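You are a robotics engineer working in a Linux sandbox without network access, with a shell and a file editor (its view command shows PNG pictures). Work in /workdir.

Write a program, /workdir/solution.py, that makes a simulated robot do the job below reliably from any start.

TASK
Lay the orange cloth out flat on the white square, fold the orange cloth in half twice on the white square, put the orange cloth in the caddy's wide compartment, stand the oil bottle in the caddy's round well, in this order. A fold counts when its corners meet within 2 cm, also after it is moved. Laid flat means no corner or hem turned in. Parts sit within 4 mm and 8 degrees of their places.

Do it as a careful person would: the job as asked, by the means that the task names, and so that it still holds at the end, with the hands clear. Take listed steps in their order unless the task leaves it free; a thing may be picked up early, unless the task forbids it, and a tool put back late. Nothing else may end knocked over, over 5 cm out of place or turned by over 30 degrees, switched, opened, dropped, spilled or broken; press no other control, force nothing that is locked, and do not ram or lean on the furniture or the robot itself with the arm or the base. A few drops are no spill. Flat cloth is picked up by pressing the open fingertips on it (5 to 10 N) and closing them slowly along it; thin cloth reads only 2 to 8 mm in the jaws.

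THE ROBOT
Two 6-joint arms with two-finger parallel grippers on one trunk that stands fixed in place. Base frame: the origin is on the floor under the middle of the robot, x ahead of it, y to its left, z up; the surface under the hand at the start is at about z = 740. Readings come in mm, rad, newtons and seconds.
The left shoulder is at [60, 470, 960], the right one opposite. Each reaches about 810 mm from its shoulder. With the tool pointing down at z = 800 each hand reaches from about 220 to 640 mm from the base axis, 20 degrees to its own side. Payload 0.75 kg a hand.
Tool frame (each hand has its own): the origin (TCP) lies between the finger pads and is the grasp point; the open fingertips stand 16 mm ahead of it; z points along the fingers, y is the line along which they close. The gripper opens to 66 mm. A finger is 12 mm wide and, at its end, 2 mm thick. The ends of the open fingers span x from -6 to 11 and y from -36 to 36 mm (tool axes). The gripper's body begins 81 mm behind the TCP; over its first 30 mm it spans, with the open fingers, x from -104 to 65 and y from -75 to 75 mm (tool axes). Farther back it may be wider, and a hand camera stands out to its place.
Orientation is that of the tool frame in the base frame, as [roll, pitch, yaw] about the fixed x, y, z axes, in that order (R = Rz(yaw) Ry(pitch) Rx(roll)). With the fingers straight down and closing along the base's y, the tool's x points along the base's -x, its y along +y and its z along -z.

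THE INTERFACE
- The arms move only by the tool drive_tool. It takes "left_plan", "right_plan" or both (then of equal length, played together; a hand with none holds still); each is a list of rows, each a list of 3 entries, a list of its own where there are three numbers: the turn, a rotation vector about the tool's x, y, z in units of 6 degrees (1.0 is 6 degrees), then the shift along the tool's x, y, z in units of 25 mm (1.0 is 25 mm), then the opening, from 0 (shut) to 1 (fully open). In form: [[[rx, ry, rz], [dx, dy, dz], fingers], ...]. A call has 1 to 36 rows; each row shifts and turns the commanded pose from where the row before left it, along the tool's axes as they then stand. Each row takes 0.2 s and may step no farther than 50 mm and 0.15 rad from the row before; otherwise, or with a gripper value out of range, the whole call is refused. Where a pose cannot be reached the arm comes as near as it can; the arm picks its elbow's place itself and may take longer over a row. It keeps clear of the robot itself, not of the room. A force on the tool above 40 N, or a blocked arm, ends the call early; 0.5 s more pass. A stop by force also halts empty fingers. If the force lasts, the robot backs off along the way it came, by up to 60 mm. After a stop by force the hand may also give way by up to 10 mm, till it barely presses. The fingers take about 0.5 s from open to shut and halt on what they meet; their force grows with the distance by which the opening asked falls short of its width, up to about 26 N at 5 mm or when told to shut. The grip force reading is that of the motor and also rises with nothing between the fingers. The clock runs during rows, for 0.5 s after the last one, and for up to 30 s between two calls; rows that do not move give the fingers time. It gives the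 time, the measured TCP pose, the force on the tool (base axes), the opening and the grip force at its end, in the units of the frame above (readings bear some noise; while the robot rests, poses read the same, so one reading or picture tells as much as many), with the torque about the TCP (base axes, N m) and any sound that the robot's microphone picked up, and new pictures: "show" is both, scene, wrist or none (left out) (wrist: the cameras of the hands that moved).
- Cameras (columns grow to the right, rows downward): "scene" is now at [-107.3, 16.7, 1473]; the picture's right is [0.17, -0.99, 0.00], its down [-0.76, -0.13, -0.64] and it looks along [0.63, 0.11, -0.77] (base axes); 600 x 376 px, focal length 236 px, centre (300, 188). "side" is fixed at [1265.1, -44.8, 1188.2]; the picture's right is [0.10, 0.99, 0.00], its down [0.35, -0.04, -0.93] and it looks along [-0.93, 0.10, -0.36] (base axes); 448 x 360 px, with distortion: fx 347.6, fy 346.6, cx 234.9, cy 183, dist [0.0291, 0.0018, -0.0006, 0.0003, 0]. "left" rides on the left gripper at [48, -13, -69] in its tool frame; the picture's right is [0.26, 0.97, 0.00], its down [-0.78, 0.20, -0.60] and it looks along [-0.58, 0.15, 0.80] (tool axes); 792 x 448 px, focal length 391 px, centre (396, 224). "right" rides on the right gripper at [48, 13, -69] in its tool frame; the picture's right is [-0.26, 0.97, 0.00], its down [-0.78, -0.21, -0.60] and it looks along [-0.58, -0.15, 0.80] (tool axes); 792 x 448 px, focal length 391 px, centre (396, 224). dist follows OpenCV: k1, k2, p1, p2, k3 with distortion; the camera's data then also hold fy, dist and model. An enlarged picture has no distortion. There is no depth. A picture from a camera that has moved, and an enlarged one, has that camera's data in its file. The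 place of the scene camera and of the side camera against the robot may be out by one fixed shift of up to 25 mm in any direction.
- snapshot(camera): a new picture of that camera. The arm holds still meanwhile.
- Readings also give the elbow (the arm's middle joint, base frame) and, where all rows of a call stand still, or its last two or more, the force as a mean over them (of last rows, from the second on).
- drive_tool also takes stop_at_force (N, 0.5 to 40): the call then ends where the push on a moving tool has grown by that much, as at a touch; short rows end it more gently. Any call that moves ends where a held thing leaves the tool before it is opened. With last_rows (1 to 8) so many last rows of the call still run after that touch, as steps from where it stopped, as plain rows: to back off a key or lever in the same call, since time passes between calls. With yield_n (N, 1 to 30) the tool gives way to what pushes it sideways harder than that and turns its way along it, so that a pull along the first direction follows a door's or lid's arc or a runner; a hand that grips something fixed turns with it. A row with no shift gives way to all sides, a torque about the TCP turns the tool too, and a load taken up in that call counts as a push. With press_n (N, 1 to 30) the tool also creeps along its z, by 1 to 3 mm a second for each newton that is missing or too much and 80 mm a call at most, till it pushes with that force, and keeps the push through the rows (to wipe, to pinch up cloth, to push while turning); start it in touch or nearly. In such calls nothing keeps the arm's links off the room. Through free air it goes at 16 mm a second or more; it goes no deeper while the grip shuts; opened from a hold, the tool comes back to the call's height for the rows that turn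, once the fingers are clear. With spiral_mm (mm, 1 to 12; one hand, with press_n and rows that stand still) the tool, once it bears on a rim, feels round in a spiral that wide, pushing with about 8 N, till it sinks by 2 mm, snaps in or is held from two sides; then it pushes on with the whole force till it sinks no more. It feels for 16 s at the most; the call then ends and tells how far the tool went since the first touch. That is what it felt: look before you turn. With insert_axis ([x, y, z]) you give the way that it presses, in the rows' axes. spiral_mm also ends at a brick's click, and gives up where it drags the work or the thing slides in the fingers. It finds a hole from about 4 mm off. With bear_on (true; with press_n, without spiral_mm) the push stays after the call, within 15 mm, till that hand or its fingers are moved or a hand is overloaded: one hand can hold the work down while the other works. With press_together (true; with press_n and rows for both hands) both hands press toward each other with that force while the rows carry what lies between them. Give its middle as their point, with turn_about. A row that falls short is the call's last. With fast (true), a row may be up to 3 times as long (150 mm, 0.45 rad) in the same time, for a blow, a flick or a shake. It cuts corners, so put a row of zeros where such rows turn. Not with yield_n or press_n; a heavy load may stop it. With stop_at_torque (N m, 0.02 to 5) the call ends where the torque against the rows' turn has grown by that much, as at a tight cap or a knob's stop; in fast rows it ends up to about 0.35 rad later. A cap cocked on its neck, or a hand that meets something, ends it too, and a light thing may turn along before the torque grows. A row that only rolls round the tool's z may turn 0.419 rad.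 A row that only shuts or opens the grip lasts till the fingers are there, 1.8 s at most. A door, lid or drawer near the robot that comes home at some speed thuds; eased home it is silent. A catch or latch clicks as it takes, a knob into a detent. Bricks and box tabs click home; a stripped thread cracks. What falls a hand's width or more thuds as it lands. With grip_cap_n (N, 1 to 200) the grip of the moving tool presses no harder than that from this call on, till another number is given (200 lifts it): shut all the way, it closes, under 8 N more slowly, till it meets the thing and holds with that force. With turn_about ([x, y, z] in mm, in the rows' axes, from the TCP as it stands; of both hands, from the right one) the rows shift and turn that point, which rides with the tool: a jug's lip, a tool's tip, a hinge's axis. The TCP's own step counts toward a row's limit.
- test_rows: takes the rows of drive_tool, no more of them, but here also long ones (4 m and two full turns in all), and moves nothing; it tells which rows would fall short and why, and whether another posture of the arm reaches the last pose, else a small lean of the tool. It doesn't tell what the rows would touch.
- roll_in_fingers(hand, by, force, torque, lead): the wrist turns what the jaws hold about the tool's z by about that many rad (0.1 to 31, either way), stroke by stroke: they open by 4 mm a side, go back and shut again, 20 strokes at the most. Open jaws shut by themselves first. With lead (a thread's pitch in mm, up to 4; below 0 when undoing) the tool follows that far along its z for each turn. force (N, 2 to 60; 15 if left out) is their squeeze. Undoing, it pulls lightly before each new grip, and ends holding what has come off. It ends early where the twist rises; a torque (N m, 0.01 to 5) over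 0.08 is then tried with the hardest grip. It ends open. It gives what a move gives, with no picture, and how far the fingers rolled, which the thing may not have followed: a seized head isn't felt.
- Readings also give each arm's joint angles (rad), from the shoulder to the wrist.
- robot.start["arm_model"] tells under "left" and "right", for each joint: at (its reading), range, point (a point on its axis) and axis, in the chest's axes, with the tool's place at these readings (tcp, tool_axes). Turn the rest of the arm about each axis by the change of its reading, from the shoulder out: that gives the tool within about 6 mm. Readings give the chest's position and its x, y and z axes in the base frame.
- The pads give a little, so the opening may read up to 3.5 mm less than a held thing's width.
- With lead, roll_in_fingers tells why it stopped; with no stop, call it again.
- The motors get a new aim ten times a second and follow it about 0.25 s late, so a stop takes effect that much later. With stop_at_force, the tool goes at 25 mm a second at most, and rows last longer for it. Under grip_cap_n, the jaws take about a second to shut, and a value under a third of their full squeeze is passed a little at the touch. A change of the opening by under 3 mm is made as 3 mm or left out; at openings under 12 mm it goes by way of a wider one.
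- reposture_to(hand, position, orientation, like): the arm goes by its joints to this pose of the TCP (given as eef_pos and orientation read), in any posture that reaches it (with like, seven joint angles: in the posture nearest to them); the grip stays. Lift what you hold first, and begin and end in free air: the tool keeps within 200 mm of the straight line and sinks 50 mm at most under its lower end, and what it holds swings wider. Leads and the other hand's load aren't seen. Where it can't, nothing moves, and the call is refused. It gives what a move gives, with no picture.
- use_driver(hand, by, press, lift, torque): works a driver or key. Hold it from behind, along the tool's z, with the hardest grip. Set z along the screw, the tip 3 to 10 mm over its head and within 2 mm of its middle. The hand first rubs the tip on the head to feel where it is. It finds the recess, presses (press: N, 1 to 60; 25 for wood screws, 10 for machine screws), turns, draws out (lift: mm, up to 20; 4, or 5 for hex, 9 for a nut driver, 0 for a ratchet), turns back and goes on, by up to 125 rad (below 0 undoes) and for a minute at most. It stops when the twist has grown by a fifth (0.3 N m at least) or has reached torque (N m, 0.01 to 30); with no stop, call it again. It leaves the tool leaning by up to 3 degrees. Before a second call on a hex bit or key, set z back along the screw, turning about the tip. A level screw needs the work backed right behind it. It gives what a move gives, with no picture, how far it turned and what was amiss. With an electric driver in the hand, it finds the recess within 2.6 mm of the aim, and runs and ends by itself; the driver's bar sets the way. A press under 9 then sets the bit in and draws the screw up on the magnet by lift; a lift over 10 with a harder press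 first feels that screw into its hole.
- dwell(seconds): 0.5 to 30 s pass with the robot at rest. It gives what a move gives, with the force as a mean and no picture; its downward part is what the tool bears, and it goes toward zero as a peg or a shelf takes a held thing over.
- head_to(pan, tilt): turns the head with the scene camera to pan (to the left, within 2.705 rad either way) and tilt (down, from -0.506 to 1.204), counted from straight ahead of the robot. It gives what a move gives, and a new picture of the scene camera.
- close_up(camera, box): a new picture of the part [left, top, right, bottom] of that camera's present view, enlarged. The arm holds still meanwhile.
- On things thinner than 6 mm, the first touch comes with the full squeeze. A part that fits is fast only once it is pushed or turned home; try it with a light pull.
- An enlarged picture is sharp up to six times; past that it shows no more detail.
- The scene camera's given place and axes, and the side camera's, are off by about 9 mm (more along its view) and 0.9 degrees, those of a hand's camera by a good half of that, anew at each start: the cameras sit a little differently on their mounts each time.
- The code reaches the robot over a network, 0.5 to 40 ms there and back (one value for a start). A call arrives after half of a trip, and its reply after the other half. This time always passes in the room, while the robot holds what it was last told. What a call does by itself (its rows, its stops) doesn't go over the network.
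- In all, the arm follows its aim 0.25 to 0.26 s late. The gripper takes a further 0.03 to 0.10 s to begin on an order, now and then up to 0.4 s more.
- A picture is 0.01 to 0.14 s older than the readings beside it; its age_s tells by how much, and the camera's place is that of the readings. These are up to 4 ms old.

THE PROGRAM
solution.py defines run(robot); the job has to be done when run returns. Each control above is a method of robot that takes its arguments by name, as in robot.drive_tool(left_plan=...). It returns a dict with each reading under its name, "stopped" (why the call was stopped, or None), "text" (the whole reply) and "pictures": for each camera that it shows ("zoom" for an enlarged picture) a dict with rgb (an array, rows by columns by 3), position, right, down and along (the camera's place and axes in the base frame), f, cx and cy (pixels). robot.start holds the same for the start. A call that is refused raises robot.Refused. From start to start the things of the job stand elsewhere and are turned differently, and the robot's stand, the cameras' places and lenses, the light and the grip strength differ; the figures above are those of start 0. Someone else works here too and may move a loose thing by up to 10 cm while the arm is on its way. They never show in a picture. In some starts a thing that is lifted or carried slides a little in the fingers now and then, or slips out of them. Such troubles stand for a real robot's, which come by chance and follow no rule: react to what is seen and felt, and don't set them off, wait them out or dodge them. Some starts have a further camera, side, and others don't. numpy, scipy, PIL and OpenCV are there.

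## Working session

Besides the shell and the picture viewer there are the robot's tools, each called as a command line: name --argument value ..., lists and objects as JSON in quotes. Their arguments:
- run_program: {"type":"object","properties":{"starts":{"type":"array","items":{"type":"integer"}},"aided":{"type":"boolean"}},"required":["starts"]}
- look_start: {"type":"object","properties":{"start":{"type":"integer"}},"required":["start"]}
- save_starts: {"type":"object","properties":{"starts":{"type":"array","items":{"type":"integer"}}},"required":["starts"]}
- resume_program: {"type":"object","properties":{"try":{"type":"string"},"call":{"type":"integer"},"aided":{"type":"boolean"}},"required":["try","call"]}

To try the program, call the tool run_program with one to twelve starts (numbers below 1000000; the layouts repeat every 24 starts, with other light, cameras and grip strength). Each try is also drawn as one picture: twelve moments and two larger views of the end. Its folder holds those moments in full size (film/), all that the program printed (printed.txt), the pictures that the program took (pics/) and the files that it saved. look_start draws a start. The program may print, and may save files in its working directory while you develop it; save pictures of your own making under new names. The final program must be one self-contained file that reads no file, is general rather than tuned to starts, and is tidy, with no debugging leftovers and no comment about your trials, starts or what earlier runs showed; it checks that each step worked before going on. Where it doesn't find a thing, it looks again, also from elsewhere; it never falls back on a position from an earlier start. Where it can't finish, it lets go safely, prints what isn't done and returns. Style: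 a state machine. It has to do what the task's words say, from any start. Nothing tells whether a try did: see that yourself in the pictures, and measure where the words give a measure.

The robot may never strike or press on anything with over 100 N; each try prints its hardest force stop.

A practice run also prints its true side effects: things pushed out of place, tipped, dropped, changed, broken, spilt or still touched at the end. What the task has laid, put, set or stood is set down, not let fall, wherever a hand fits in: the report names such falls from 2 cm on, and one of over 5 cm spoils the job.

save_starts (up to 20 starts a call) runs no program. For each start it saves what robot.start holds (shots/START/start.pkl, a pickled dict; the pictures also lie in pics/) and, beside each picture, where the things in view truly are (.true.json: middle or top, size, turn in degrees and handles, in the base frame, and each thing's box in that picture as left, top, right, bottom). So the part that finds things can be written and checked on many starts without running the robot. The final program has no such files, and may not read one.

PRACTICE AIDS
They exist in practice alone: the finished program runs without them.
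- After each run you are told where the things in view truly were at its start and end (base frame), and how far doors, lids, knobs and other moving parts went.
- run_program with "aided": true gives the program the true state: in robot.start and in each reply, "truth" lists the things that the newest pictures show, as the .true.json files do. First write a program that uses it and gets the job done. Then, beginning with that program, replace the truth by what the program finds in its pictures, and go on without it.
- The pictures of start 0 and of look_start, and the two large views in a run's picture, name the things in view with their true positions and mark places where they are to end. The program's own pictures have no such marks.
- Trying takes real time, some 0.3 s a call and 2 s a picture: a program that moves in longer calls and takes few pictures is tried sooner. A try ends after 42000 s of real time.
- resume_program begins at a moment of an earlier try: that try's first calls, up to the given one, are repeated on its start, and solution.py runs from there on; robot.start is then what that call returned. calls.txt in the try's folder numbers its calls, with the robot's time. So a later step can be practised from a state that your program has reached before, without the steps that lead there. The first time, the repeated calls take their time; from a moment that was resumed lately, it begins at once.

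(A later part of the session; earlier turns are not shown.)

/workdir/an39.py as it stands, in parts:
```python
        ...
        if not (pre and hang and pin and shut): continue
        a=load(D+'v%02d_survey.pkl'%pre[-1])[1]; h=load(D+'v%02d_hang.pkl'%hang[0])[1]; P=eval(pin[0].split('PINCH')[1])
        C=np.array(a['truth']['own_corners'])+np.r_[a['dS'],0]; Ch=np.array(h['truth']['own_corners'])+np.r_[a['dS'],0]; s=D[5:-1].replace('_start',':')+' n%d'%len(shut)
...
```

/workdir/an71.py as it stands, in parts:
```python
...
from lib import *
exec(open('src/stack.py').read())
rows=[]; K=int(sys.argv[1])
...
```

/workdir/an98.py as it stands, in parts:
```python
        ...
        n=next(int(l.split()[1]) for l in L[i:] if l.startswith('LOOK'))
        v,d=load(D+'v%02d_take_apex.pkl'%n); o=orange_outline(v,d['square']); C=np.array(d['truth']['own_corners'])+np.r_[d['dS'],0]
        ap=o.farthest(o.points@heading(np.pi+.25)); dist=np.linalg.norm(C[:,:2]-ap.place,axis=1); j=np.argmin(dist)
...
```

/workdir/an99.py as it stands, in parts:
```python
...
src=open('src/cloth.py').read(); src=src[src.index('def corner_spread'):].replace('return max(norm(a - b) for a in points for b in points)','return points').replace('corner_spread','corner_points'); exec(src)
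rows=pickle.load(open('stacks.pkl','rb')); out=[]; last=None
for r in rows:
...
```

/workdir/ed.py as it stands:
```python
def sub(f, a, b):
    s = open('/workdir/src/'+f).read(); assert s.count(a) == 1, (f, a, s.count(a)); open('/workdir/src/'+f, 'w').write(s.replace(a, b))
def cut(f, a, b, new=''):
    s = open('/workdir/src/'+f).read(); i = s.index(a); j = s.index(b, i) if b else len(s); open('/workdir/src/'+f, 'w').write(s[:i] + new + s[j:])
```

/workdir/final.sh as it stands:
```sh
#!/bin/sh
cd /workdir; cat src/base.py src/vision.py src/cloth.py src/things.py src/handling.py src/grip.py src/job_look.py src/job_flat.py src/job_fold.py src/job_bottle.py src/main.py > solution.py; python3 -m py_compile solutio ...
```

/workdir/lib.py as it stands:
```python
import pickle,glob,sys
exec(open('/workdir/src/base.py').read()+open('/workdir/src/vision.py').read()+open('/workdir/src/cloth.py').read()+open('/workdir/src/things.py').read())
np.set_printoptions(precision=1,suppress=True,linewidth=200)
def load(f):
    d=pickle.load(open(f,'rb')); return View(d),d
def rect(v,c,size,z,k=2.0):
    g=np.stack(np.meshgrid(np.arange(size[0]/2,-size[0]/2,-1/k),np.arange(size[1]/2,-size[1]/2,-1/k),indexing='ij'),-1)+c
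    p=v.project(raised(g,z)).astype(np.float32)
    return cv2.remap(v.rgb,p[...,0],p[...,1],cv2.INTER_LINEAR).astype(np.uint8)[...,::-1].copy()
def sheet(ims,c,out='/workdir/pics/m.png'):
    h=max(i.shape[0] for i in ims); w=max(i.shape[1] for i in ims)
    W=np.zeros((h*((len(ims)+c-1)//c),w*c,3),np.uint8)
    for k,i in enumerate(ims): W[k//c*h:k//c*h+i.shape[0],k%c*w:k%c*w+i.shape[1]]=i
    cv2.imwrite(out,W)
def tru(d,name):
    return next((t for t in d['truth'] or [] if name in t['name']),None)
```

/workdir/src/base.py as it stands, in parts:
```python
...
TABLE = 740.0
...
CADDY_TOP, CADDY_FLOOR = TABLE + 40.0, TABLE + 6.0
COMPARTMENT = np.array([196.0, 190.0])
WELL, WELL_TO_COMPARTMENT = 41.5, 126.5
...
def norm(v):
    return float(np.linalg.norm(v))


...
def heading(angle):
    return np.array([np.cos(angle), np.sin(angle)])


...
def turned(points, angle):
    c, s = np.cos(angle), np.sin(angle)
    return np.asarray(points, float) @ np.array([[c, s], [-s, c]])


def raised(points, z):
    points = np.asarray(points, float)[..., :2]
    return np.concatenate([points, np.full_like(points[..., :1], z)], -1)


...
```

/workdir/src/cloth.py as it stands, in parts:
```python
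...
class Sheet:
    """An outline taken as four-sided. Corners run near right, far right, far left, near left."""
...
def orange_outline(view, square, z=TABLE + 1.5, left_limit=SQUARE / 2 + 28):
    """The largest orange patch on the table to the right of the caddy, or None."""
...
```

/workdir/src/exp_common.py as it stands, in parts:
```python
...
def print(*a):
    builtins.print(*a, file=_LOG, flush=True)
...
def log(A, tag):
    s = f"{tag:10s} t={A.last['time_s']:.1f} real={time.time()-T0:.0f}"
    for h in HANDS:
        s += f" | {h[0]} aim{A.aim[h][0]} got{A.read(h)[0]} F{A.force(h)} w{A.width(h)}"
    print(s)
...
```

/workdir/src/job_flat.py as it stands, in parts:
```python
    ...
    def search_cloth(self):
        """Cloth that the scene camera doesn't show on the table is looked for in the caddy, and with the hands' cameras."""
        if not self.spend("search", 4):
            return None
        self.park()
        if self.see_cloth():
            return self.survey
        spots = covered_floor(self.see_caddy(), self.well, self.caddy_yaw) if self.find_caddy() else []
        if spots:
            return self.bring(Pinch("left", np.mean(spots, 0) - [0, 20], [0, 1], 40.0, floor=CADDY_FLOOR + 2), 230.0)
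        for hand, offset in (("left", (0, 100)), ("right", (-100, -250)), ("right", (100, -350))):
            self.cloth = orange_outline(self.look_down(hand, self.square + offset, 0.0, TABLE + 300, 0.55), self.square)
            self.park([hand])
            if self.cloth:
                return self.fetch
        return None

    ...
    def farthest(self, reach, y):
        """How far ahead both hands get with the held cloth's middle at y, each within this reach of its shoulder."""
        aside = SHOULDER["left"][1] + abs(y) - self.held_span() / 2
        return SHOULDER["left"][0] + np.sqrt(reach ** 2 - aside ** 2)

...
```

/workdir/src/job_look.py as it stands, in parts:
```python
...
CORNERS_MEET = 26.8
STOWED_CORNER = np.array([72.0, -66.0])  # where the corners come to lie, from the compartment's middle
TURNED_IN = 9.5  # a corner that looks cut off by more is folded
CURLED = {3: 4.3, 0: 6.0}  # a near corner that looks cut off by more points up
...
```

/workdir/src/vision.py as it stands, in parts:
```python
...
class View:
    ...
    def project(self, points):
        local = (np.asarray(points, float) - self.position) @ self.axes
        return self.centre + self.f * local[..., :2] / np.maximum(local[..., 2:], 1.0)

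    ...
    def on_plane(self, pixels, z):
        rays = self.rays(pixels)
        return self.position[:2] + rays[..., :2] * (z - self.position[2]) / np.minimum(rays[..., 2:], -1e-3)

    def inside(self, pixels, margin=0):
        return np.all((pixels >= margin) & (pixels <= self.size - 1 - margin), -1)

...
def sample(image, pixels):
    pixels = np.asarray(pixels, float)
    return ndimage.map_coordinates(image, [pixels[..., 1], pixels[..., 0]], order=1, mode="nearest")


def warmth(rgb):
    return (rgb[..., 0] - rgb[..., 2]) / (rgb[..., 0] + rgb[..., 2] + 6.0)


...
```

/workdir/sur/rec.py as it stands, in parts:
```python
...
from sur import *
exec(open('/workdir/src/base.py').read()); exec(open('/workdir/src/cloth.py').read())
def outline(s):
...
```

View /workdir/pics/m1.png

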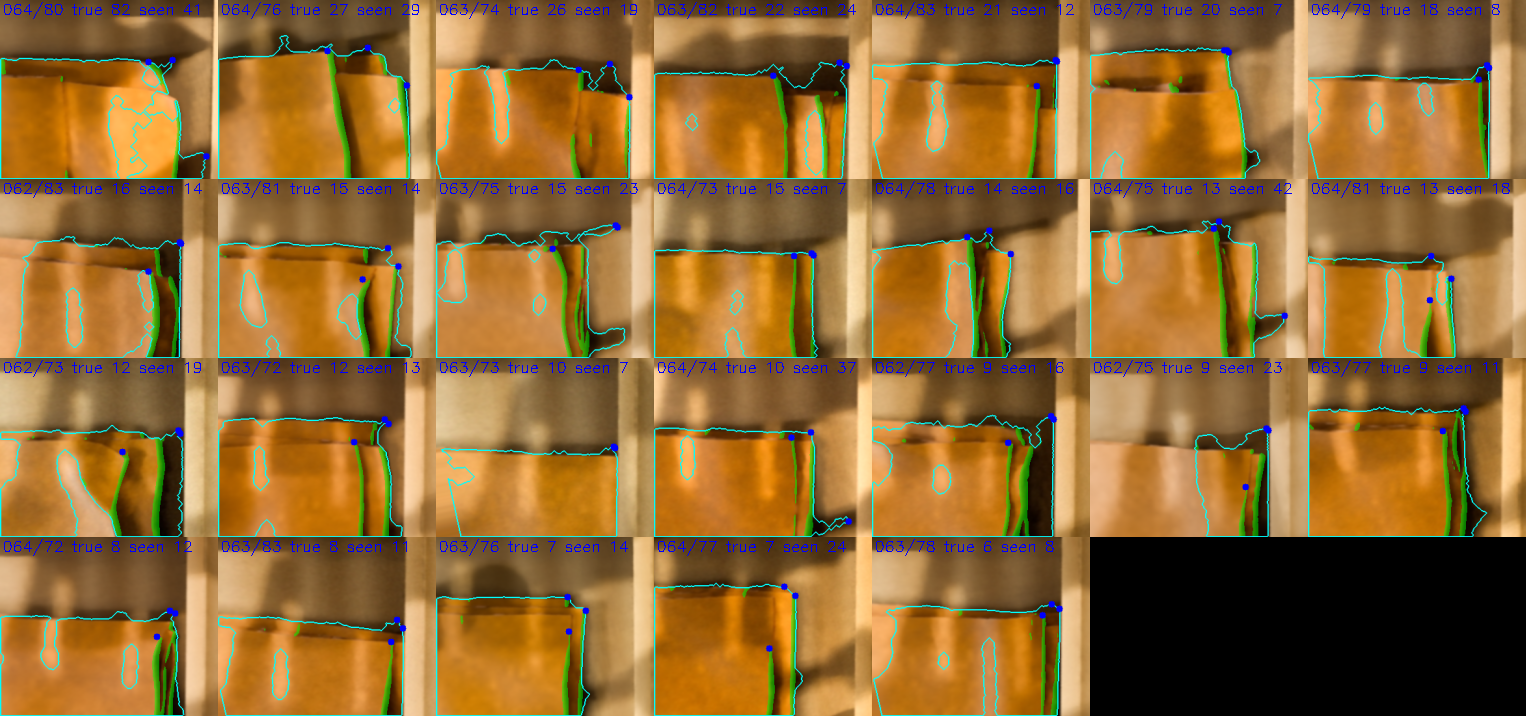

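View /workdir/pics/m.png

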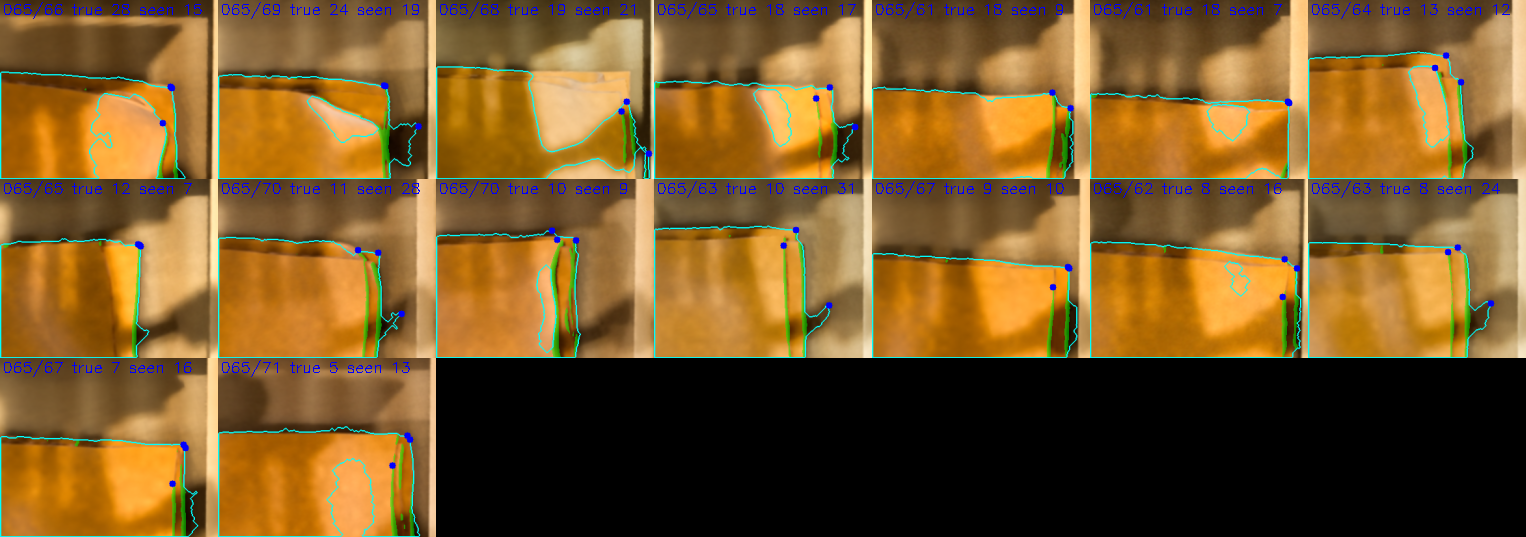

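```bash
cd /workdir; cat > src/stack.py <<'EOF'
class Stack:
    """The open corner of a folded cloth, seen from its open side, where each hem shows as a dark line."""

    HEIGHT = 7.0

    def __init__(self, view, corner, yaw, floor=TABLE):
        self.grid = np.stack(np.meshgrid(np.arange(-30, 45, 0.25), np.arange(-30, 60, 0.25), indexing="ij"), -1)
        pixels = view.project(raised(corner + turned(self.grid * [-1, 1], yaw), floor + 4))
        self.in_view = view.inside(pixels)
        self.rgb = np.stack([sample(channel, pixels) for channel in cv2.split(cv2.GaussianBlur(view.rgb, (0, 0), 1.2))], -1)
        sight = raised(corner, floor) - view.position
        self.parallax = self.HEIGHT * norm(sight[:2]) / -sight[2]

    def hems(self, zone):
        light = ndimage.gaussian_filter(np.log(self.rgb.sum(-1) + 30), (2.0, 1.0))
        labels, _ = ndimage.label((ndimage.correlate1d(light, [-1, 0, 0, 0, 1], 1) > 0.17) & zone & self.in_view)
        lines = [self.grid[box][labels[box] == index] for index, box in enumerate(ndimage.find_objects(labels), 1)]
        return [line for line in lines if np.ptp(line[:, 0]) > 7]

    def spread(self, points):
        """How far apart points of the picture lie in space, if the inner ones are on top."""
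        return max((norm([a[0] - b[0], max(abs(a[1] - b[1]) - self.parallax, 0.0), self.HEIGHT]) for a in points for b in points), default=0.0)

    def corner_spread(self):
        """On white, the outermost corners come from the silhouette, the top one from the end of the innermost hem."""
        warm = warmth(self.rgb)
        white, orange = np.median(warm[:40, 40:]), np.median(warm[200:, 240:])
        cloth = ndimage.binary_opening(warm > white + 0.4 * (orange - white), iterations=2) & self.in_view
        labels, count = ndimage.label(ndimage.binary_closing(np.pad(cloth, 8, "edge"), iterations=6)[8:-8, 8:-8])
        if orange < white + 0.1 or not count:
            return self.hem_spread()
        cloth = labels == 1 + np.argmax(np.bincount(labels.ravel())[1:])
        points = [self.grid[cloth][np.argmin(self.grid[cloth] @ heading(angle))] for angle in (0.3, np.pi / 2 - 0.3)]
        ends = [hem[hem[:, 0] < hem[0, 0] + 3].max(0) - [3, 0] for hem in self.hems(cloth) if hem[0, 0] < points[0][0] + 25]
        return self.spread(points + sorted(ends, key=lambda end: end[1])[-1:])

    def hem_spread(self):
        """Wood is too like the cloth for a silhouette; there the hems alone show a layer that has slid."""
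        hems = self.hems(np.abs(self.grid[..., 0] - 13) < 15)
        return self.spread([(0.0, np.median(hem[:, 1])) for hem in hems])
EOF
cat > an100.py <<'EOF'
# an100.py PATTERN RUNS: src/stack.py on caddy or square views
from lib import *
exec(open('src/stack.py').read())
rows=[]; Q={r['f']:r for r in pickle.load(open('stacks.pkl','rb'))}
for r in sys.argv[2:]:
    for f in sorted(glob.glob(f'runs/{r}_start*/v*{sys.argv[1]}.pkl')):
        v,d=load(f); C=np.array(d['truth']['own_corners'])
        if 'caddy' in f: S=Stack(v,d['well']+turned(np.array([72-WELL_TO_COMPARTMENT,-66]),d['caddy_yaw']),d['caddy_yaw'],746); e=S.hem_spread()
        else: S=Stack(v,Q[f]['corner'],Q[f]['yaw']); e=S.corner_spread()
        i=np.ascontiguousarray(np.clip(S.rgb*200/np.percentile(S.rgb,90),0,255).astype(np.uint8)[...,::-1])
        for h in S.hems(np.abs(S.grid[...,0]-13)<15): i[tuple(((h+30)*4).round().astype(int).T)]=[0,255,0]
        im=cv2.resize(i[:,::-1],None,fx=.6,fy=.6,interpolation=cv2.INTER_AREA)
        s=max(norm(a-b) for a in C for b in C)
        cv2.putText(im,'%s/%s true %d seen %d'%(f[5:8],f[14:16],s,e),(2,14),0,.5,(255,0,0),1); rows.append((s,e,im))
rows.sort(key=lambda r:-r[1]); print(' '.join('%d:%d'%r[:2] for r in rows)); sheet([r[2] for r in rows][:21],7)
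EOF
python3 an100.py corner_w0 064 065; python3 an100.py caddy_w2 065;  python3 an100.py caddy_w0 062 063 064
```

```text
32:28 19:28 27:28 20:26 21:25 21:23 19:22 17:22 24:22 26:22 22:21 23:21 23:20 17:20 18:17 11:16 18:15 11:15 17:15 12:14 18:13 14:13 12:12 20:12 20:12 7:12 13:12 20:11 14:11 20:11 11:11 13:11 14:11 14:11 11:11 14:11 14:11 13:11 14:11 14:10 10:10 19:10 18:9 20:9 6:9 11:8 7:8 7:7 22:7
18:78 18:76 10:34 10:34 12:32 8:30 11:23 18:22 24:21 28:19 5:19 9:15 7:14 8:9 19:8 13:8
14:44 7:36 27:32 15:30 22:29 7:29 13:29 10:28 82:25 9:25 15:24 26:23 9:21 12:21 8:15 16:15 21:12 12:11 6:11 8:10 15:10 18:9 9:7 20:7 9:7 10:7 13:7
```

View /workdir/pics/m.png

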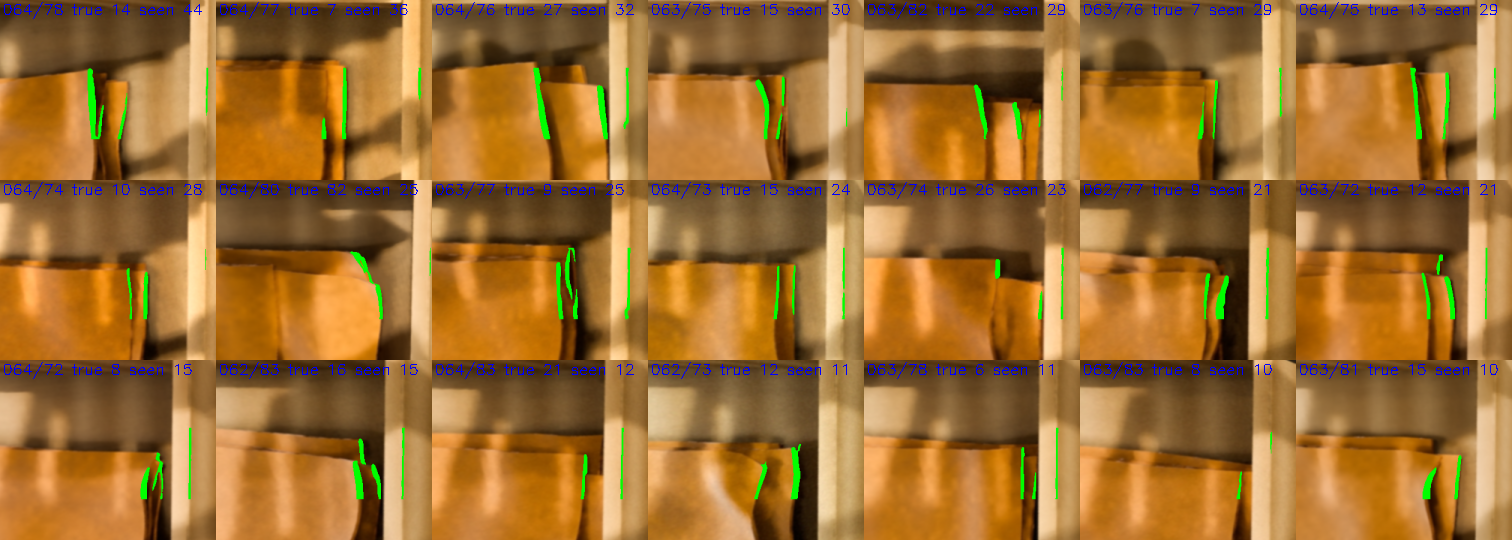

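```bash
cd /workdir; cat src/r44.py; grep -n "COMPARTMENT\|CADDY_" src/base.py src/things.py src/vision.py | head -20; sed -n 1,60p src/base.py
```

```text
class Exp5(Exp):
    def look_beside(self, place):
        v = super().look_beside(place); self.keep('corner_w0', v, None, self.t); print('   SEEN', corner_spread(v, place, Sheet(self.cloth).yaw)); return v
    def check_quarter(self):
        return Dev.check_quarter(self)
    def check_stowed(self):
        s = super().check_stowed(); A = self.arms
        if self.done[2] and self.t:
            K = TC(self)[:, :2].mean(0)
            for n, (back, h, tilt) in enumerate(((46, 55, -0.08),)):
                tip = raised(K - [0, back], TABLE + h)
                A.move({'left': [(raised(tip, TABLE + 190), attitude(np.pi / 2, tilt), FULL_OPEN)] * (n == 0) + [(tip, attitude(np.pi / 2, tilt))]}); A.rest(['left'], show='wrist')
                self.keep(f'caddy_w{n}', self.eyes.close_up('left', self.eyes.wrist('left'), raised(rectangle(K + [-7, 12], (110, 120)), TABLE)), None, self.t)
        return s
def run(robot):
    J = begin(robot, Exp5); A = J.arms; state = J.survey if getattr(robot, "flat", False) else J.take_tip
    while state and (A.last['time_s'] < 440 or J.done[0]):
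        state = step(J, state)
    print('END', state, A.last['time_s'], J.done)
src/base.py:37:CADDY_TOP, CADDY_FLOOR = TABLE + 40.0, TABLE + 6.0
src/base.py:38:COMPARTMENT = np.array([196.0, 190.0])
src/base.py:39:WELL, WELL_TO_COMPARTMENT = 41.5, 126.5
src/things.py:33:        contrast = edge_contrast(view, dark, lambda d: arc(WELL / 2 + d, CADDY_TOP, 0.0, 2 * np.pi, 24), places, gap)
src/things.py:47:        for middle, outward in (((COMPARTMENT[0] / 2, 0), (1, 0)), ((0, COMPARTMENT[1] / 2), (0, 1)),
src/things.py:48:                                ((0, -COMPARTMENT[1] / 2), (0, -1))):
src/things.py:49:            edge = np.add(middle, along[:, None] * turned(outward, np.pi / 2) * COMPARTMENT) - [WELL_TO_COMPARTMENT, 0]
src/things.py:50:            inner, outer = (sample(light, view.project(raised(well + turned(edge + d * np.array(outward), yaw), CADDY_TOP)))
src/things.py:67:    wood = redness([0.0, -60.0], (36.0, 60.0), CADDY_TOP)
src/things.py:68:    offsets = [(ahead - WELL_TO_COMPARTMENT, left) for ahead in (-36.0, 0.0, 36.0) for left in (-36.0, 0.0, 36.0)]
src/things.py:69:    return [well + turned(offset, yaw) for offset in offsets if redness(offset, 36.0, CADDY_FLOOR + 5) > wood + 0.06]
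"""Lay a cloth flat, fold it twice, put it in a caddy and stand a bottle in the caddy's well.

Lengths are in mm and angles in rad, in the base frame. A pose is (tip, axes): the point between
the fingertips and the tool's axes as columns.
"""
import collections
import copy
import itertools
import re

import cv2
import numpy as np
from scipy import ndimage, optimize
from scipy.spatial.transform import Rotation

HANDS = ("left", "right")
SIDE = {"left": 1.0, "right": -1.0}
OTHER = {"left": "right", "right": "left"}
SHOULDER = {hand: np.array([60.0, 470.0 * SIDE[hand], 960.0]) for hand in HANDS}
UPPER_ARM, FOREARM, WRIST_TO_TIP, TCP_TO_TIP = 305.9, 300.0, 216.0, 16.0
WRIST_REACH, TIP_REACH = 586.0, 772.0
LOWEST_ELBOW = (302.0, 47.0)
FRICTION = np.array([1.5, 3.3, 5.9, 3.2, 2.8, 3.1]) / 1000
LOADED_FRICTION = np.array([0.0, 9.7, 0.0, 0.0, 0.0, 0.0]) / 1000
SAG = np.array([0.0, 20.2, 12.9, 0.0, 0.0, 0.0]) / 1000
COMPLIANCE = np.array([0.0, 2.2, 3.0, 0.0, 12.0, 0.0]) / 1e6  # rad per N mm
REVERSAL = np.array([1.0, 3.0, 3.0, 3.0, 3.0, 3.0]) / 1000
FULL_OPEN = 66.0
FINGER_CORNERS = np.array([[8.3, -33.8, 0.0], [8.3, 33.8, 0.0]])
STAND_FRONT, STAND_TOP = 208.0, 833.0
UP = np.array([0.0, 0.0, 1.0])

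TABLE = 740.0
TABLE_FRONT, TABLE_RIGHT = 300.0, 550.0  # from the middle of the white square
SQUARE = 380.0
CLOTH = 300.0
CADDY_TOP, CADDY_FLOOR = TABLE + 40.0, TABLE + 6.0
COMPARTMENT = np.array([196.0, 190.0])
WELL, WELL_TO_COMPARTMENT = 41.5, 126.5
BOTTLE, BOTTLE_HEIGHT, CAP, CAP_HEIGHT = 40.0, 114.0, 23.5, 16.0


# ---------------------------------------------------------------- geometry

def norm(v):
    return float(np.linalg.norm(v))


def unit(v):
    return np.asarray(v, float) / (norm(v) + 1e-12)


def heading(angle):
    return np.array([np.cos(angle), np.sin(angle)])


def bearing(v):
    return float(np.arctan2(v[1], v[0]))
```

```bash
cd /workdir; cat > an101.py <<'EOF'
# hang lengths: triangle, toward, away
from lib import *
rows={}
for r in sys.argv[1:]:
  for D in sorted(glob.glob(f'runs/{r}_start*/')):
    L=open(D+'log.txt').read().split('\n')
    st=[(i,l.split()[1]) for i,l in enumerate(L) if l.startswith('## ')]+[(len(L),'')]*2
    for k,(i,name) in enumerate(st[:-2]):
        if name not in('take_tail','lay_toward','lay_away'): continue
        ns=[int(l.split()[1]) for l in L[i:st[k+1][0]] if l.startswith('LOOK') and ' hang ' in l]
        if not ns: continue
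        d=pickle.load(open(D+'v%02d_hang.pkl'%ns[0],'rb')); C=np.array(d['truth']['own_corners'])+np.r_[d['dS'],0]
        l,rr=d['hands']['left'][0],d['hands']['right'][0]; z=(l[2]+rr[2])/2; low=np.argsort(C[:,2])[:2]
        info=''
        if name=='take_tail' and st[k+1][1]=='take_apex':
            n=next(int(x.split()[1]) for x in L[st[k+1][0]:] if x.startswith('LOOK'))
            v,e=load(D+'v%02d_take_apex.pkl'%n); o=orange_outline(v,e['square']); ap=o.farthest(o.points@heading(np.pi+.25)); E=np.array(e['truth']['own_corners'])+np.r_[e['dS'],0]
            info='BLUNT %d z%d'%(norm(E[low[0],:2]-ap.place),E[low[0],2]-740) if ap.angle>1.95 else ''
        rows.setdefault(name,[]).append((z-C[low[0],2],'%s/%s span %d hang %d %d dx %d %d %s'%(r,D[14:-1],norm(l-rr),z-C[low[0],2],z-C[low[1],2],C[low[0],0]-l[0],C[low[1],0]-l[0],info)))
print('\n'.join(x[1] for x in sorted(rows['take_tail'])))
for n in('lay_toward','lay_away'): print(n,np.percentile([x[0] for x in rows[n]],[5,25,50,75,95]))
EOF
python3 an101.py 063 064 065
```

```text
065/61 span 353 hang 28 12 dx -15 14 
063/75 span 371 hang 43 24 dx -41 20 BLUNT 58 z13
065/64 span 333 hang 66 32 dx -29 64 
065/65 span 311 hang 100 59 dx -99 -30 
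064/77 span 323 hang 126 115 dx -56 -59 
064/82 span 303 hang 141 49 dx 132 30 
065/65 span 327 hang 164 150 dx 86 12 BLUNT 130 z1
063/83 span 324 hang 164 72 dx -18 -23 BLUNT 40 z1
065/60 span 313 hang 168 56 dx 131 -18 
065/68 span 323 hang 172 153 dx -19 13 
064/83 span 333 hang 177 55 dx -10 -32 BLUNT 35 z1
063/81 span 333 hang 179 142 dx -8 8 
065/71 span 375 hang 195 162 dx -3 2 
063/80 span 348 hang 197 166 dx -4 30 
065/61 span 319 hang 199 157 dx 38 59 
064/82 span 311 hang 203 183 dx -43 15 
065/62 span 354 hang 204 195 dx 31 -33 
064/82 span 342 hang 204 177 dx 40 -7 
064/80 span 349 hang 205 176 dx -34 0 
065/70 span 345 hang 206 93 dx 13 -18 
063/77 span 323 hang 207 190 dx -54 6 
065/60 span 313 hang 207 176 dx 0 5 
063/76 span 316 hang 207 96 dx -34 -34 
064/79 span 349 hang 208 91 dx -9 -35 
063/72 span 311 hang 210 195 dx 49 -27 
064/80 span 302 hang 210 10 dx 4 -21 BLUNT 41 z1
064/76 span 323 hang 213 166 dx -37 37 
063/80 span 325 hang 214 34 dx -28 -5 
065/68 span 324 hang 214 49 dx 54 4 
063/81 span 368 hang 215 78 dx -4 31 
064/75 span 342 hang 216 132 dx 40 19 
065/67 span 367 hang 216 95 dx -13 21 
065/63 span 351 hang 217 173 dx 29 -53 
064/81 span 369 hang 218 86 dx -4 25 
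065/69 span 327 hang 218 181 dx 27 -22 BLUNT 4 z1
064/74 span 325 hang 219 149 dx 42 -5 
065/62 span 326 hang 219 161 dx -37 21 
063/80 span 308 hang 220 151 dx -62 -39 
064/72 span 278 hang 221 130 dx -83 18 
065/64 span 320 hang 222 116 dx 8 20 
065/60 span 338 hang 222 42 dx -10 31 BLUNT 24 z17
063/79 span 329 hang 223 154 dx 15 -52 
065/69 span 322 hang 223 124 dx 3 24 
065/66 span 326 hang 224 133 dx 20 -15 BLUNT 32 z1
063/79 span 346 hang 224 173 dx -2 61 
063/78 span 345 hang 226 217 dx -11 -27 
065/71 span 319 hang 226 86 dx -18 7 BLUNT 27 z1
065/70 span 346 hang 226 163 dx 39 -24 
065/63 span 313 hang 226 175 dx -9 4 
064/78 span 311 hang 228 152 dx -30 -22 
063/82 span 313 hang 230 129 dx -32 -36 
063/73 span 309 hang 232 140 dx 10 -115 
065/67 span 335 hang 236 149 dx 12 -52 
064/73 span 303 hang 237 172 dx -23 -55 
063/74 span 307 hang 243 138 dx 27 2 
064/75 span 316 hang 273 247 dx 95 4 BLUNT 125 z1
lay_toward [248.2 270.7 278.7 295.4 306.8]
lay_away [262.3 274.5 284.3 290.7 298.8]
```

```bash
cd /workdir; cat > an102.py <<'EOF'
# the state after a first AWAY that needed a further lay: first survey and the survey before take_hem
from lib import *
import re
ims=[]
for r in sys.argv[1:]:
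  for D in sorted(glob.glob(f'runs/{r}_start*/')):
    L=open(D+'log.txt').read().split('\n')
    st=[(i,l.split()[1]) for i,l in enumerate(L) if l.startswith('## ')]+[(len(L),'')]
    path=''
    for k,(i,name) in enumerate(st[:-1]):
        if name=='take_apex': path=''
        if name.startswith('lay_'):
            if path=='TA':
                n=[int(l.split()[1]) for l in L[:st[k-1][0]] if l.startswith('LOOK') and ' survey ' in l][-1]
                v,d=load(D+'v%02d_survey.pkl'%n); C=np.array(d['truth']['own_corners'])+np.r_[d['dS'],0]; o=orange_outline(v,d['square']); sh=Sheet(o); c=sh.middle
                im=rect(v,c,(370,380),742,.95); im=np.ascontiguousarray(np.clip(im*(200/np.percentile(im,90)),0,255).astype(np.uint8))
                for p in C:
                    g=v.on_plane(v.project(p),742); u=(int((c[1]+190-g[1])*.95),int((c[0]+185-g[0])*.95)); cv2.circle(im,u,2,(255,0,0),-1); cv2.putText(im,'%d'%(p[2]-740),(u[0]+3,u[1]),0,.4,(255,0,0),1)
                cv2.putText(im,D[5:8]+'/'+D[14:-1]+' %d '%n+name,(60,150),0,.5,(255,0,0),1); cv2.putText(im,'cuts '+str(sh.cuts),(60,170),0,.5,(255,0,0),1); cv2.putText(im,'wav %d fill %.3f a %.2f'%(max(sh.waviness),sh.fill,o.area/9e4),(60,190),0,.5,(255,0,0),1); ims.append(im)
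            path+=name[4].upper()
sheet(ims,4); print(len(ims))
EOF
python3 an102.py 063 064 065
```

```text
10
```

View /workdir/pics/m.png

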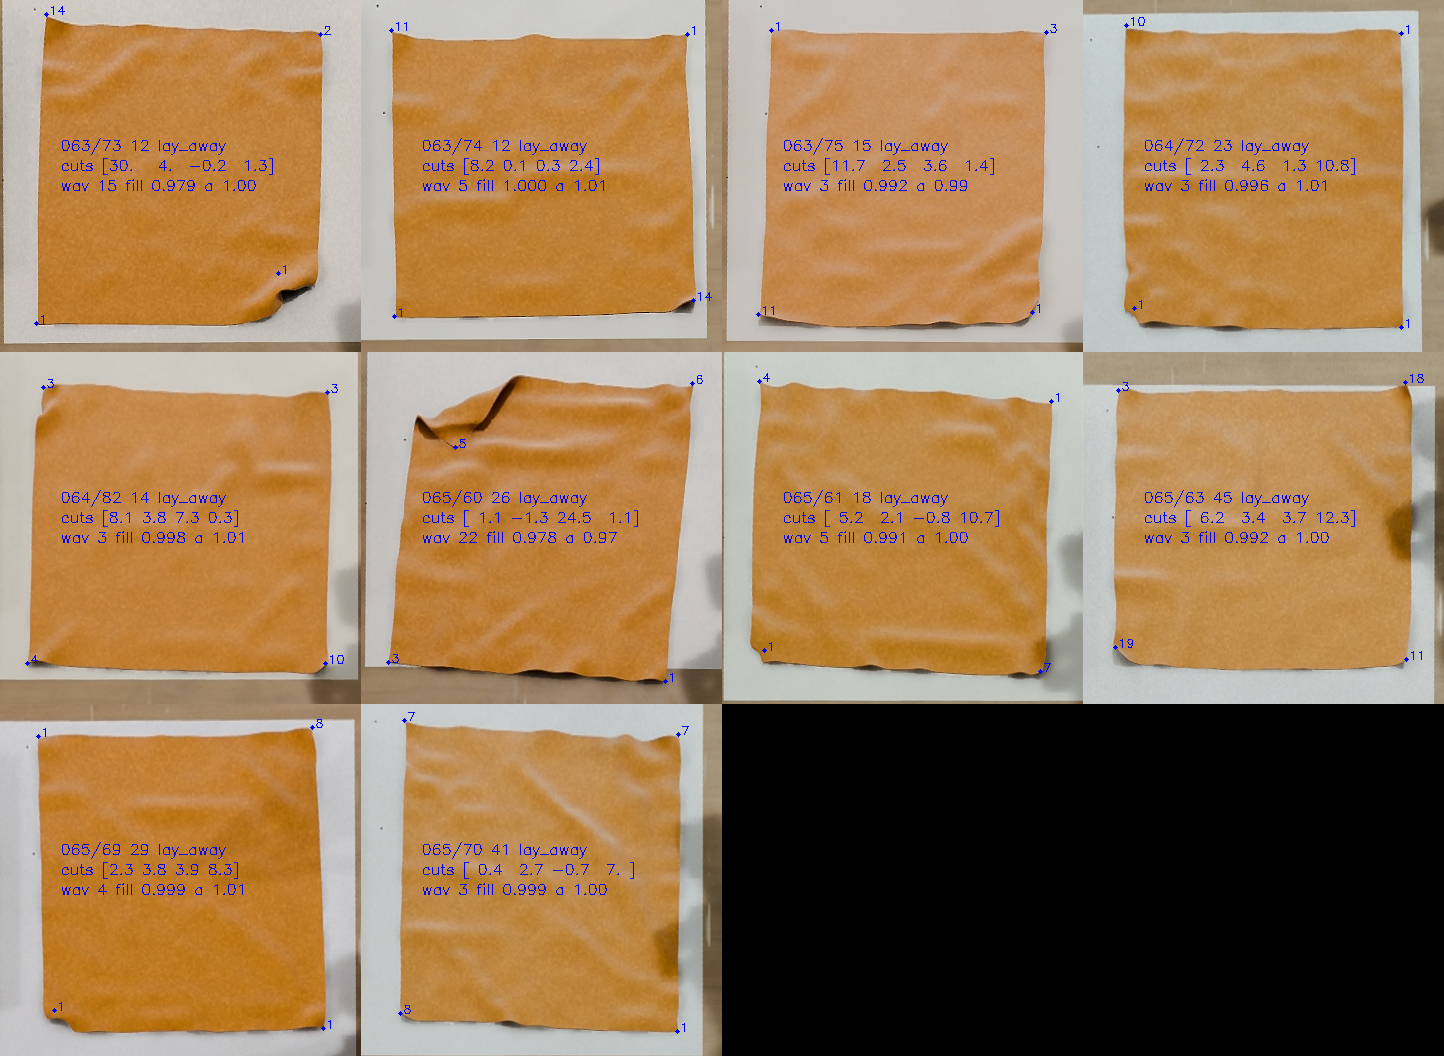

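```bash
cd /workdir; cat ed.py; cat > /tmp/e.py <<'EOF'
import sys; sys.path.insert(0,'/workdir')
from ed import *
s=open('/workdir/src/cloth.py').read(); s=s[:s.index('def corner_spread')]+'''class Stack:
    """The open corner of a folded cloth, seen from its open side, where each hem shows as a dark line."""

    HEIGHT = 7.0

    def __init__(self, view, corner, yaw, floor):
        self.grid = np.stack(np.meshgrid(np.arange(-30, 45, 0.25), np.arange(-30, 60, 0.25), indexing="ij"), -1)
        pixels = view.project(raised(corner + turned(self.grid * [-1, 1], yaw), floor + 4))
        self.rgb = np.stack([sample(channel, pixels) for channel in cv2.split(cv2.GaussianBlur(view.rgb, (0, 0), 1.2))], -1)
        self.in_view = view.inside(pixels)
        if floor == CADDY_FLOOR:
            aside = (view.on_plane(pixels, CADDY_TOP) - corner) @ heading(yaw + np.pi / 2)
            self.in_view &= aside + STOWED_CORNER[1] > -COMPARTMENT[1] / 2
        sight = raised(corner, floor) - view.position
        self.parallax = self.HEIGHT * norm(sight[:2]) / -sight[2]

    def hems(self, zone):
        light = ndimage.gaussian_filter(np.log(self.rgb.sum(-1) + 30), (2.0, 1.0))
        labels, _ = ndimage.label((ndimage.correlate1d(light, [-1, 0, 0, 0, 1], 1) > 0.17) & zone & self.in_view)
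        lines = [self.grid[box][labels[box] == index] for index, box in enumerate(ndimage.find_objects(labels), 1)]
        return [line for line in lines if np.ptp(line[:, 0]) > 7]

    def spread(self, points):
        """How far apart points of the picture lie in space, if the inner ones are on top."""
        return max((norm([a[0] - b[0], max(abs(a[1] - b[1]) - self.parallax, 0.0), self.HEIGHT])
                    for a in points for b in points), default=0.0)

    def corner_spread(self):
        """On white, the outermost corners come from the silhouette, the top one from the end of the innermost hem."""
        warm = warmth(self.rgb)
        white, orange = np.median(warm[:40, 40:]), np.median(warm[200:, 240:])
        cloth = ndimage.binary_opening(warm > white + 0.4 * (orange - white), iterations=2) & self.in_view
        labels, count = ndimage.label(ndimage.binary_closing(np.pad(cloth, 8, "edge"), iterations=6)[8:-8, 8:-8])
        if orange < white + 0.1 or not count:
            return self.hem_spread()
        cloth = labels == 1 + np.argmax(np.bincount(labels.ravel())[1:])
        points = [self.grid[cloth][np.argmin(self.grid[cloth] @ heading(angle))] for angle in (0.3, np.pi / 2 - 0.3)]
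        ends = [hem[hem[:, 0] < hem[0, 0] + 3].max(0) - [3, 0] for hem in self.hems(cloth) if hem[0, 0] < points[0][0] + 25]
        return self.spread(points + sorted(ends, key=lambda end: end[1])[-1:])

    def hem_spread(self):
        """Wood is too like the cloth for a silhouette; there the hems alone show a layer that has slid."""
        hems = self.hems((np.abs(self.grid[..., 0] - 13) < 15) & (self.grid[..., 1] < 42))
        return self.spread([(0.0, np.median(hem[:, 1])) for hem in hems])
'''
open('/workdir/src/cloth.py','w').write(s)
sub('base.py','WELL, WELL_TO_COMPARTMENT = 41.5, 126.5\n','STOWED_CORNER = np.array([72.0, -66.0])  # where the folded cloth\'s corners come to lie, from the compartment\'s middle\nWELL, WELL_TO_COMPARTMENT = 41.5, 126.5\n')
sub('job_look.py',"STOWED_CORNER = np.array([72.0, -66.0])  # where the corners come to lie, from the compartment's middle\n",'')
EOF
python3 /tmp/e.py; sed -i "s/^exec(open('src\/stack.py').read())//; s/Stack(v,Q\[f\]\['corner'\],Q\[f\]\['yaw'\])/Stack(v,Q[f]['corner'],Q[f]['yaw'],740)/" an100.py; python3 an100.py caddy_w2 065;  python3 an100.py caddy_w0 062 063 064; grep -h '^END' runs/0{56,57,60,62,63,64}_start*/log.txt | sed 's/<bound.*>>/X/' | awk '{$3="";print}' | sort | uniq -c; cat src/job_bottle.py
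```

```text
def sub(f, a, b):
    s = open('/workdir/src/'+f).read(); assert s.count(a) == 1, (f, a, s.count(a)); open('/workdir/src/'+f, 'w').write(s.replace(a, b))
def cut(f, a, b, new=''):
    s = open('/workdir/src/'+f).read(); i = s.index(a); j = s.index(b, i) if b else len(s); open('/workdir/src/'+f, 'w').write(s[:i] + new + s[j:])
5:8 13:8 19:7 10:7 10:7 8:7 18:7 9:7 11:7 18:7 12:7 28:7 7:7 24:7 18:0 8:0
27:21 22:12 12:11 14:11 13:11 15:10 12:8 7:8 82:7 15:7 15:7 10:7 9:7 16:7 7:7 8:7 9:7 20:7 9:7 9:7 26:7 6:7 8:7 18:7 13:7 21:7 10:0
     38 END None  [True, True, True, True]
     13 END X  [False, False, False, False]
     21 END X  [True, True, True, False]

    # ------------------------------------------------------------ states that stand the bottle in the well

    def see_bottle(self):
        """The bottle's foot, wherever it stands upright; or None."""
        for view in self.caddy_views():
            for floor, around, reach in ((TABLE, self.square + [40, 480], 220), (CADDY_TOP, self.well, 110)):
                place = find_bottle(view, around, reach, floor)
                if place is not None:
                    return raised(place, floor)
        return None

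    def take_bottle(self):
        foot = self.see_bottle() if self.spend("bottle", 8) else None
        if foot is None:
            return None
        yaw = radial("left", self.well)
        stance = level_attitude("left", raised(self.well + 12 * heading(yaw), 870), yaw)
        tilt = max(0.18, stance[1] if stance else 0.6)
        well = find_well(self.look_down("left", self.well, 38, CADDY_TOP + 78, tilt), self.well, 25)
        if well is None:
            return self.take_bottle
        view = self.look_down("left", foot[:2], 12, foot[2] + BOTTLE_HEIGHT + 34, tilt)
        place = find_bottle(view, foot[:2], 40, foot[2], False)
        if place is None:
            return self.take_bottle
        outward = raised(heading(radial("left", place)), 0.0)
        grip = raised(place, foot[2] + 60) + 2 * outward
        self.arms.move({"left": [(grip + 45 * UP - 8 * outward,), (grip,), (None, None, 46.0), (None, None, 0.0), (None,)]},
                       speed=120)
        self.arms.rest(["left"], show="wrist")
        self.grip = BottleGrip(raised(place, foot[2]), tilt, well - self.well, self.eyes.wrist("left"), self.arms.pose("left"))
        self.spent["insertion"] = 0
        return self.carry_bottle if self.holds_bottle() else self.leave_bottle

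    def holds_bottle(self):
        return abs(self.arms.width("left") - BOTTLE + 2) < 4

    def move_bottle(self, feet, speed):
        """Takes the held bottle's foot through (place, lean) pairs. True if it is still in the jaws."""
        path = [self.grip.pose(foot, lean) for foot, lean in feet]
        return self.arms.move({"left": path}, speed=speed, through_slips=False) and self.holds_bottle()

    def watch_grip(self):
        """Allows for a bottle that has moved in the jaws. False if it isn't recognised there."""
        self.arms.rest(["left"], show="wrist")
        return self.grip.follow(self.eyes.wrist("left"), self.arms.pose("left"))

    def beside_caddy(self, foot):
        """The place on the table from which the way to the well is shortest."""
        local = turned(foot[:2] - self.well, -self.caddy_yaw)
        return self.well + turned([-10.0, (1 if local[1] > -60 else -1) * (COMPARTMENT[1] / 2 + 55)], self.caddy_yaw)

    def carry_bottle(self):
        """Low round the caddy to the side of the well, then up and over it."""
        foot = self.grip.foot(*self.arms.pose("left"))
        low, side = max(foot[2], TABLE) + 14, self.beside_caddy(foot)
        if abs(turned(foot[:2] - self.well, -self.caddy_yaw)[1]) < COMPARTMENT[1] / 2 + 25:
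            side = foot[:2]
        if not (self.move_bottle([(raised(foot, low), 0.0), (raised(side, low), 0.0)], 55) and self.watch_grip()):
            return self.leave_bottle
        before = self.well
        self.see_caddy()
        if norm(self.well - before) < 2.5:
            self.well = before
        over = raised(self.well + self.grip.well_error, CADDY_TOP + 18)
        for place in (raised(side, over[2]), over):
            if not self.move_bottle([(place, 0.0)], 55):
                return self.leave_bottle
            self.watch_grip()
        return self.insert_bottle

    def insert_bottle(self):
        """The leaning bottle dips its edge into the well, which centres it; then it is righted and lowered."""
        rim = raised(self.well + self.grip.well_error, CADDY_TOP)
        outward = raised(heading(radial("left", rim)), 0.0)

        def dipped(lean, depth, beyond):
            return rim + beyond * outward + (BOTTLE / 2 * np.sin(lean) - depth) * UP, lean

        if not self.move_bottle([dipped(0.3, -6.0, 3.0)], 60):
            return self.leave_bottle
        rim = rim - np.clip(self.arms.miss("left"), -3, 3)
        self.move_bottle([dipped(0.3, 5.0, 2.0), dipped(0.3, 7.0, -1.0)], 20)
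        self.move_bottle([dipped(lean, depth, -2.0) for lean, depth in ((0.24, 7.5), (0.18, 8.0), (0.12, 9.0), (0.06, 10.0))]
                         + [dipped(0.0, 11.0, 0.0), dipped(0.0, 18.0, 0.0)], 20)
        if self.arms.miss("left")[2] < 6:
            self.move_bottle([dipped(0.0, CADDY_TOP - CADDY_FLOOR + 1.0, 0.0)], 35)
        if not self.holds_bottle() or self.grip.foot(*self.arms.pose("left"))[2] < CADDY_TOP - 12:
            return self.leave_bottle
        self.move_bottle([dipped(0.0, -18.0, 0.0)], 60)
        self.watch_grip()
        if self.spend("insertion", 2):
            self.grip.well_error = self.grip.well_error + turned([2.5, 0.0], 2.4 * self.spent["insertion"])
            return self.insert_bottle
        side = self.beside_caddy(rim)
        self.move_bottle([dipped(0.0, -25.0, 0.0), (raised(side, CADDY_TOP + 25), 0.0)], 55)
        return self.leave_bottle

    def leave_bottle(self):
        """Sets down what is still held where it is, opens the hand and lifts it clear."""
        arms = self.arms
        if arms.width("left") > 15 and self.grip.foot(*arms.pose("left"))[2] > CADDY_FLOOR + 4:
            self.watch_grip()
            foot = self.grip.foot(*arms.pose("left"))
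            if foot[2] > CADDY_TOP - 12 or norm(foot[:2] - self.well) > WELL:
                self.move_bottle([(foot, 0.0)], 40)
            arms.move({"left": [self.grip.pose(raised(foot, TABLE - 3), 0.0)]}, speed=25, stop_at_force=12)
        tip, axes = arms.pose("left")
        arms.move({"left": [(tip, axes), (None, None, 48.0), (None, None, FULL_OPEN), (None,)]})
        self.grip = None
        arms.move({"left": [(tip - 45 * axes[:, 2],), (raised(tip - 45 * axes[:, 2], tip[2] + 110),)]}, speed=120)
        return self.check_bottle

    def check_bottle(self):
        """The cap has to stand over the well, at the height of a bottle on the well's floor."""
        self.step_aside()
        view = self.eyes.scene(raised(rectangle(self.well + [50, 0], (330, 300)), CADDY_TOP))
        self.done[3] = find_bottle(view, self.well, 12, CADDY_FLOOR, False) is not None
        return None if self.done[3] else self.take_bottle
```

```bash
cd /workdir; cat > /tmp/e.py <<'EOF'
import sys; sys.path.insert(0,'/workdir')
from ed import *
cut('cloth.py','    def hem_spread(self):',None,'''    def hem_spread(self):
        """Wood is too like the cloth for a silhouette; there the hems show a layer that has slid, or the cloth at the wall."""
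        zone = (np.abs(self.grid[..., 0] - 13) < 15) & (self.grid[..., 1] < 42) & self.in_view
        hems = [np.median(hem[:, 1]) for hem in self.hems(zone)]
        wall = self.grid[zone][:, 1].min(initial=42.0)
        red = np.log((self.rgb[..., 0] + 6) / (self.rgb[..., 1] + 6))
        if hems and np.median(red[zone & (self.grid[..., 1] < wall + 8)]) > 0.9 * np.median(red[200:, 240:]):
            hems.append(wall)
        return self.spread([(0.0, hem) for hem in hems])
''')
EOF
python3 /tmp/e.py; python3 an100.py caddy_w2 065;  python3 an100.py caddy_w0 062 063 064
```

```text
5:8 13:8 19:7 9:7 10:7 10:7 8:7 18:7 11:7 18:7 12:7 28:7 7:7 24:7 18:0 8:0
27:21 22:19 12:18 26:12 9:11 14:11 13:11 15:10 12:8 7:8 82:7 15:7 8:7 16:7 15:7 10:7 9:7 7:7 20:7 21:7 9:7 9:7 6:7 8:7 18:7 13:7 10:0
```

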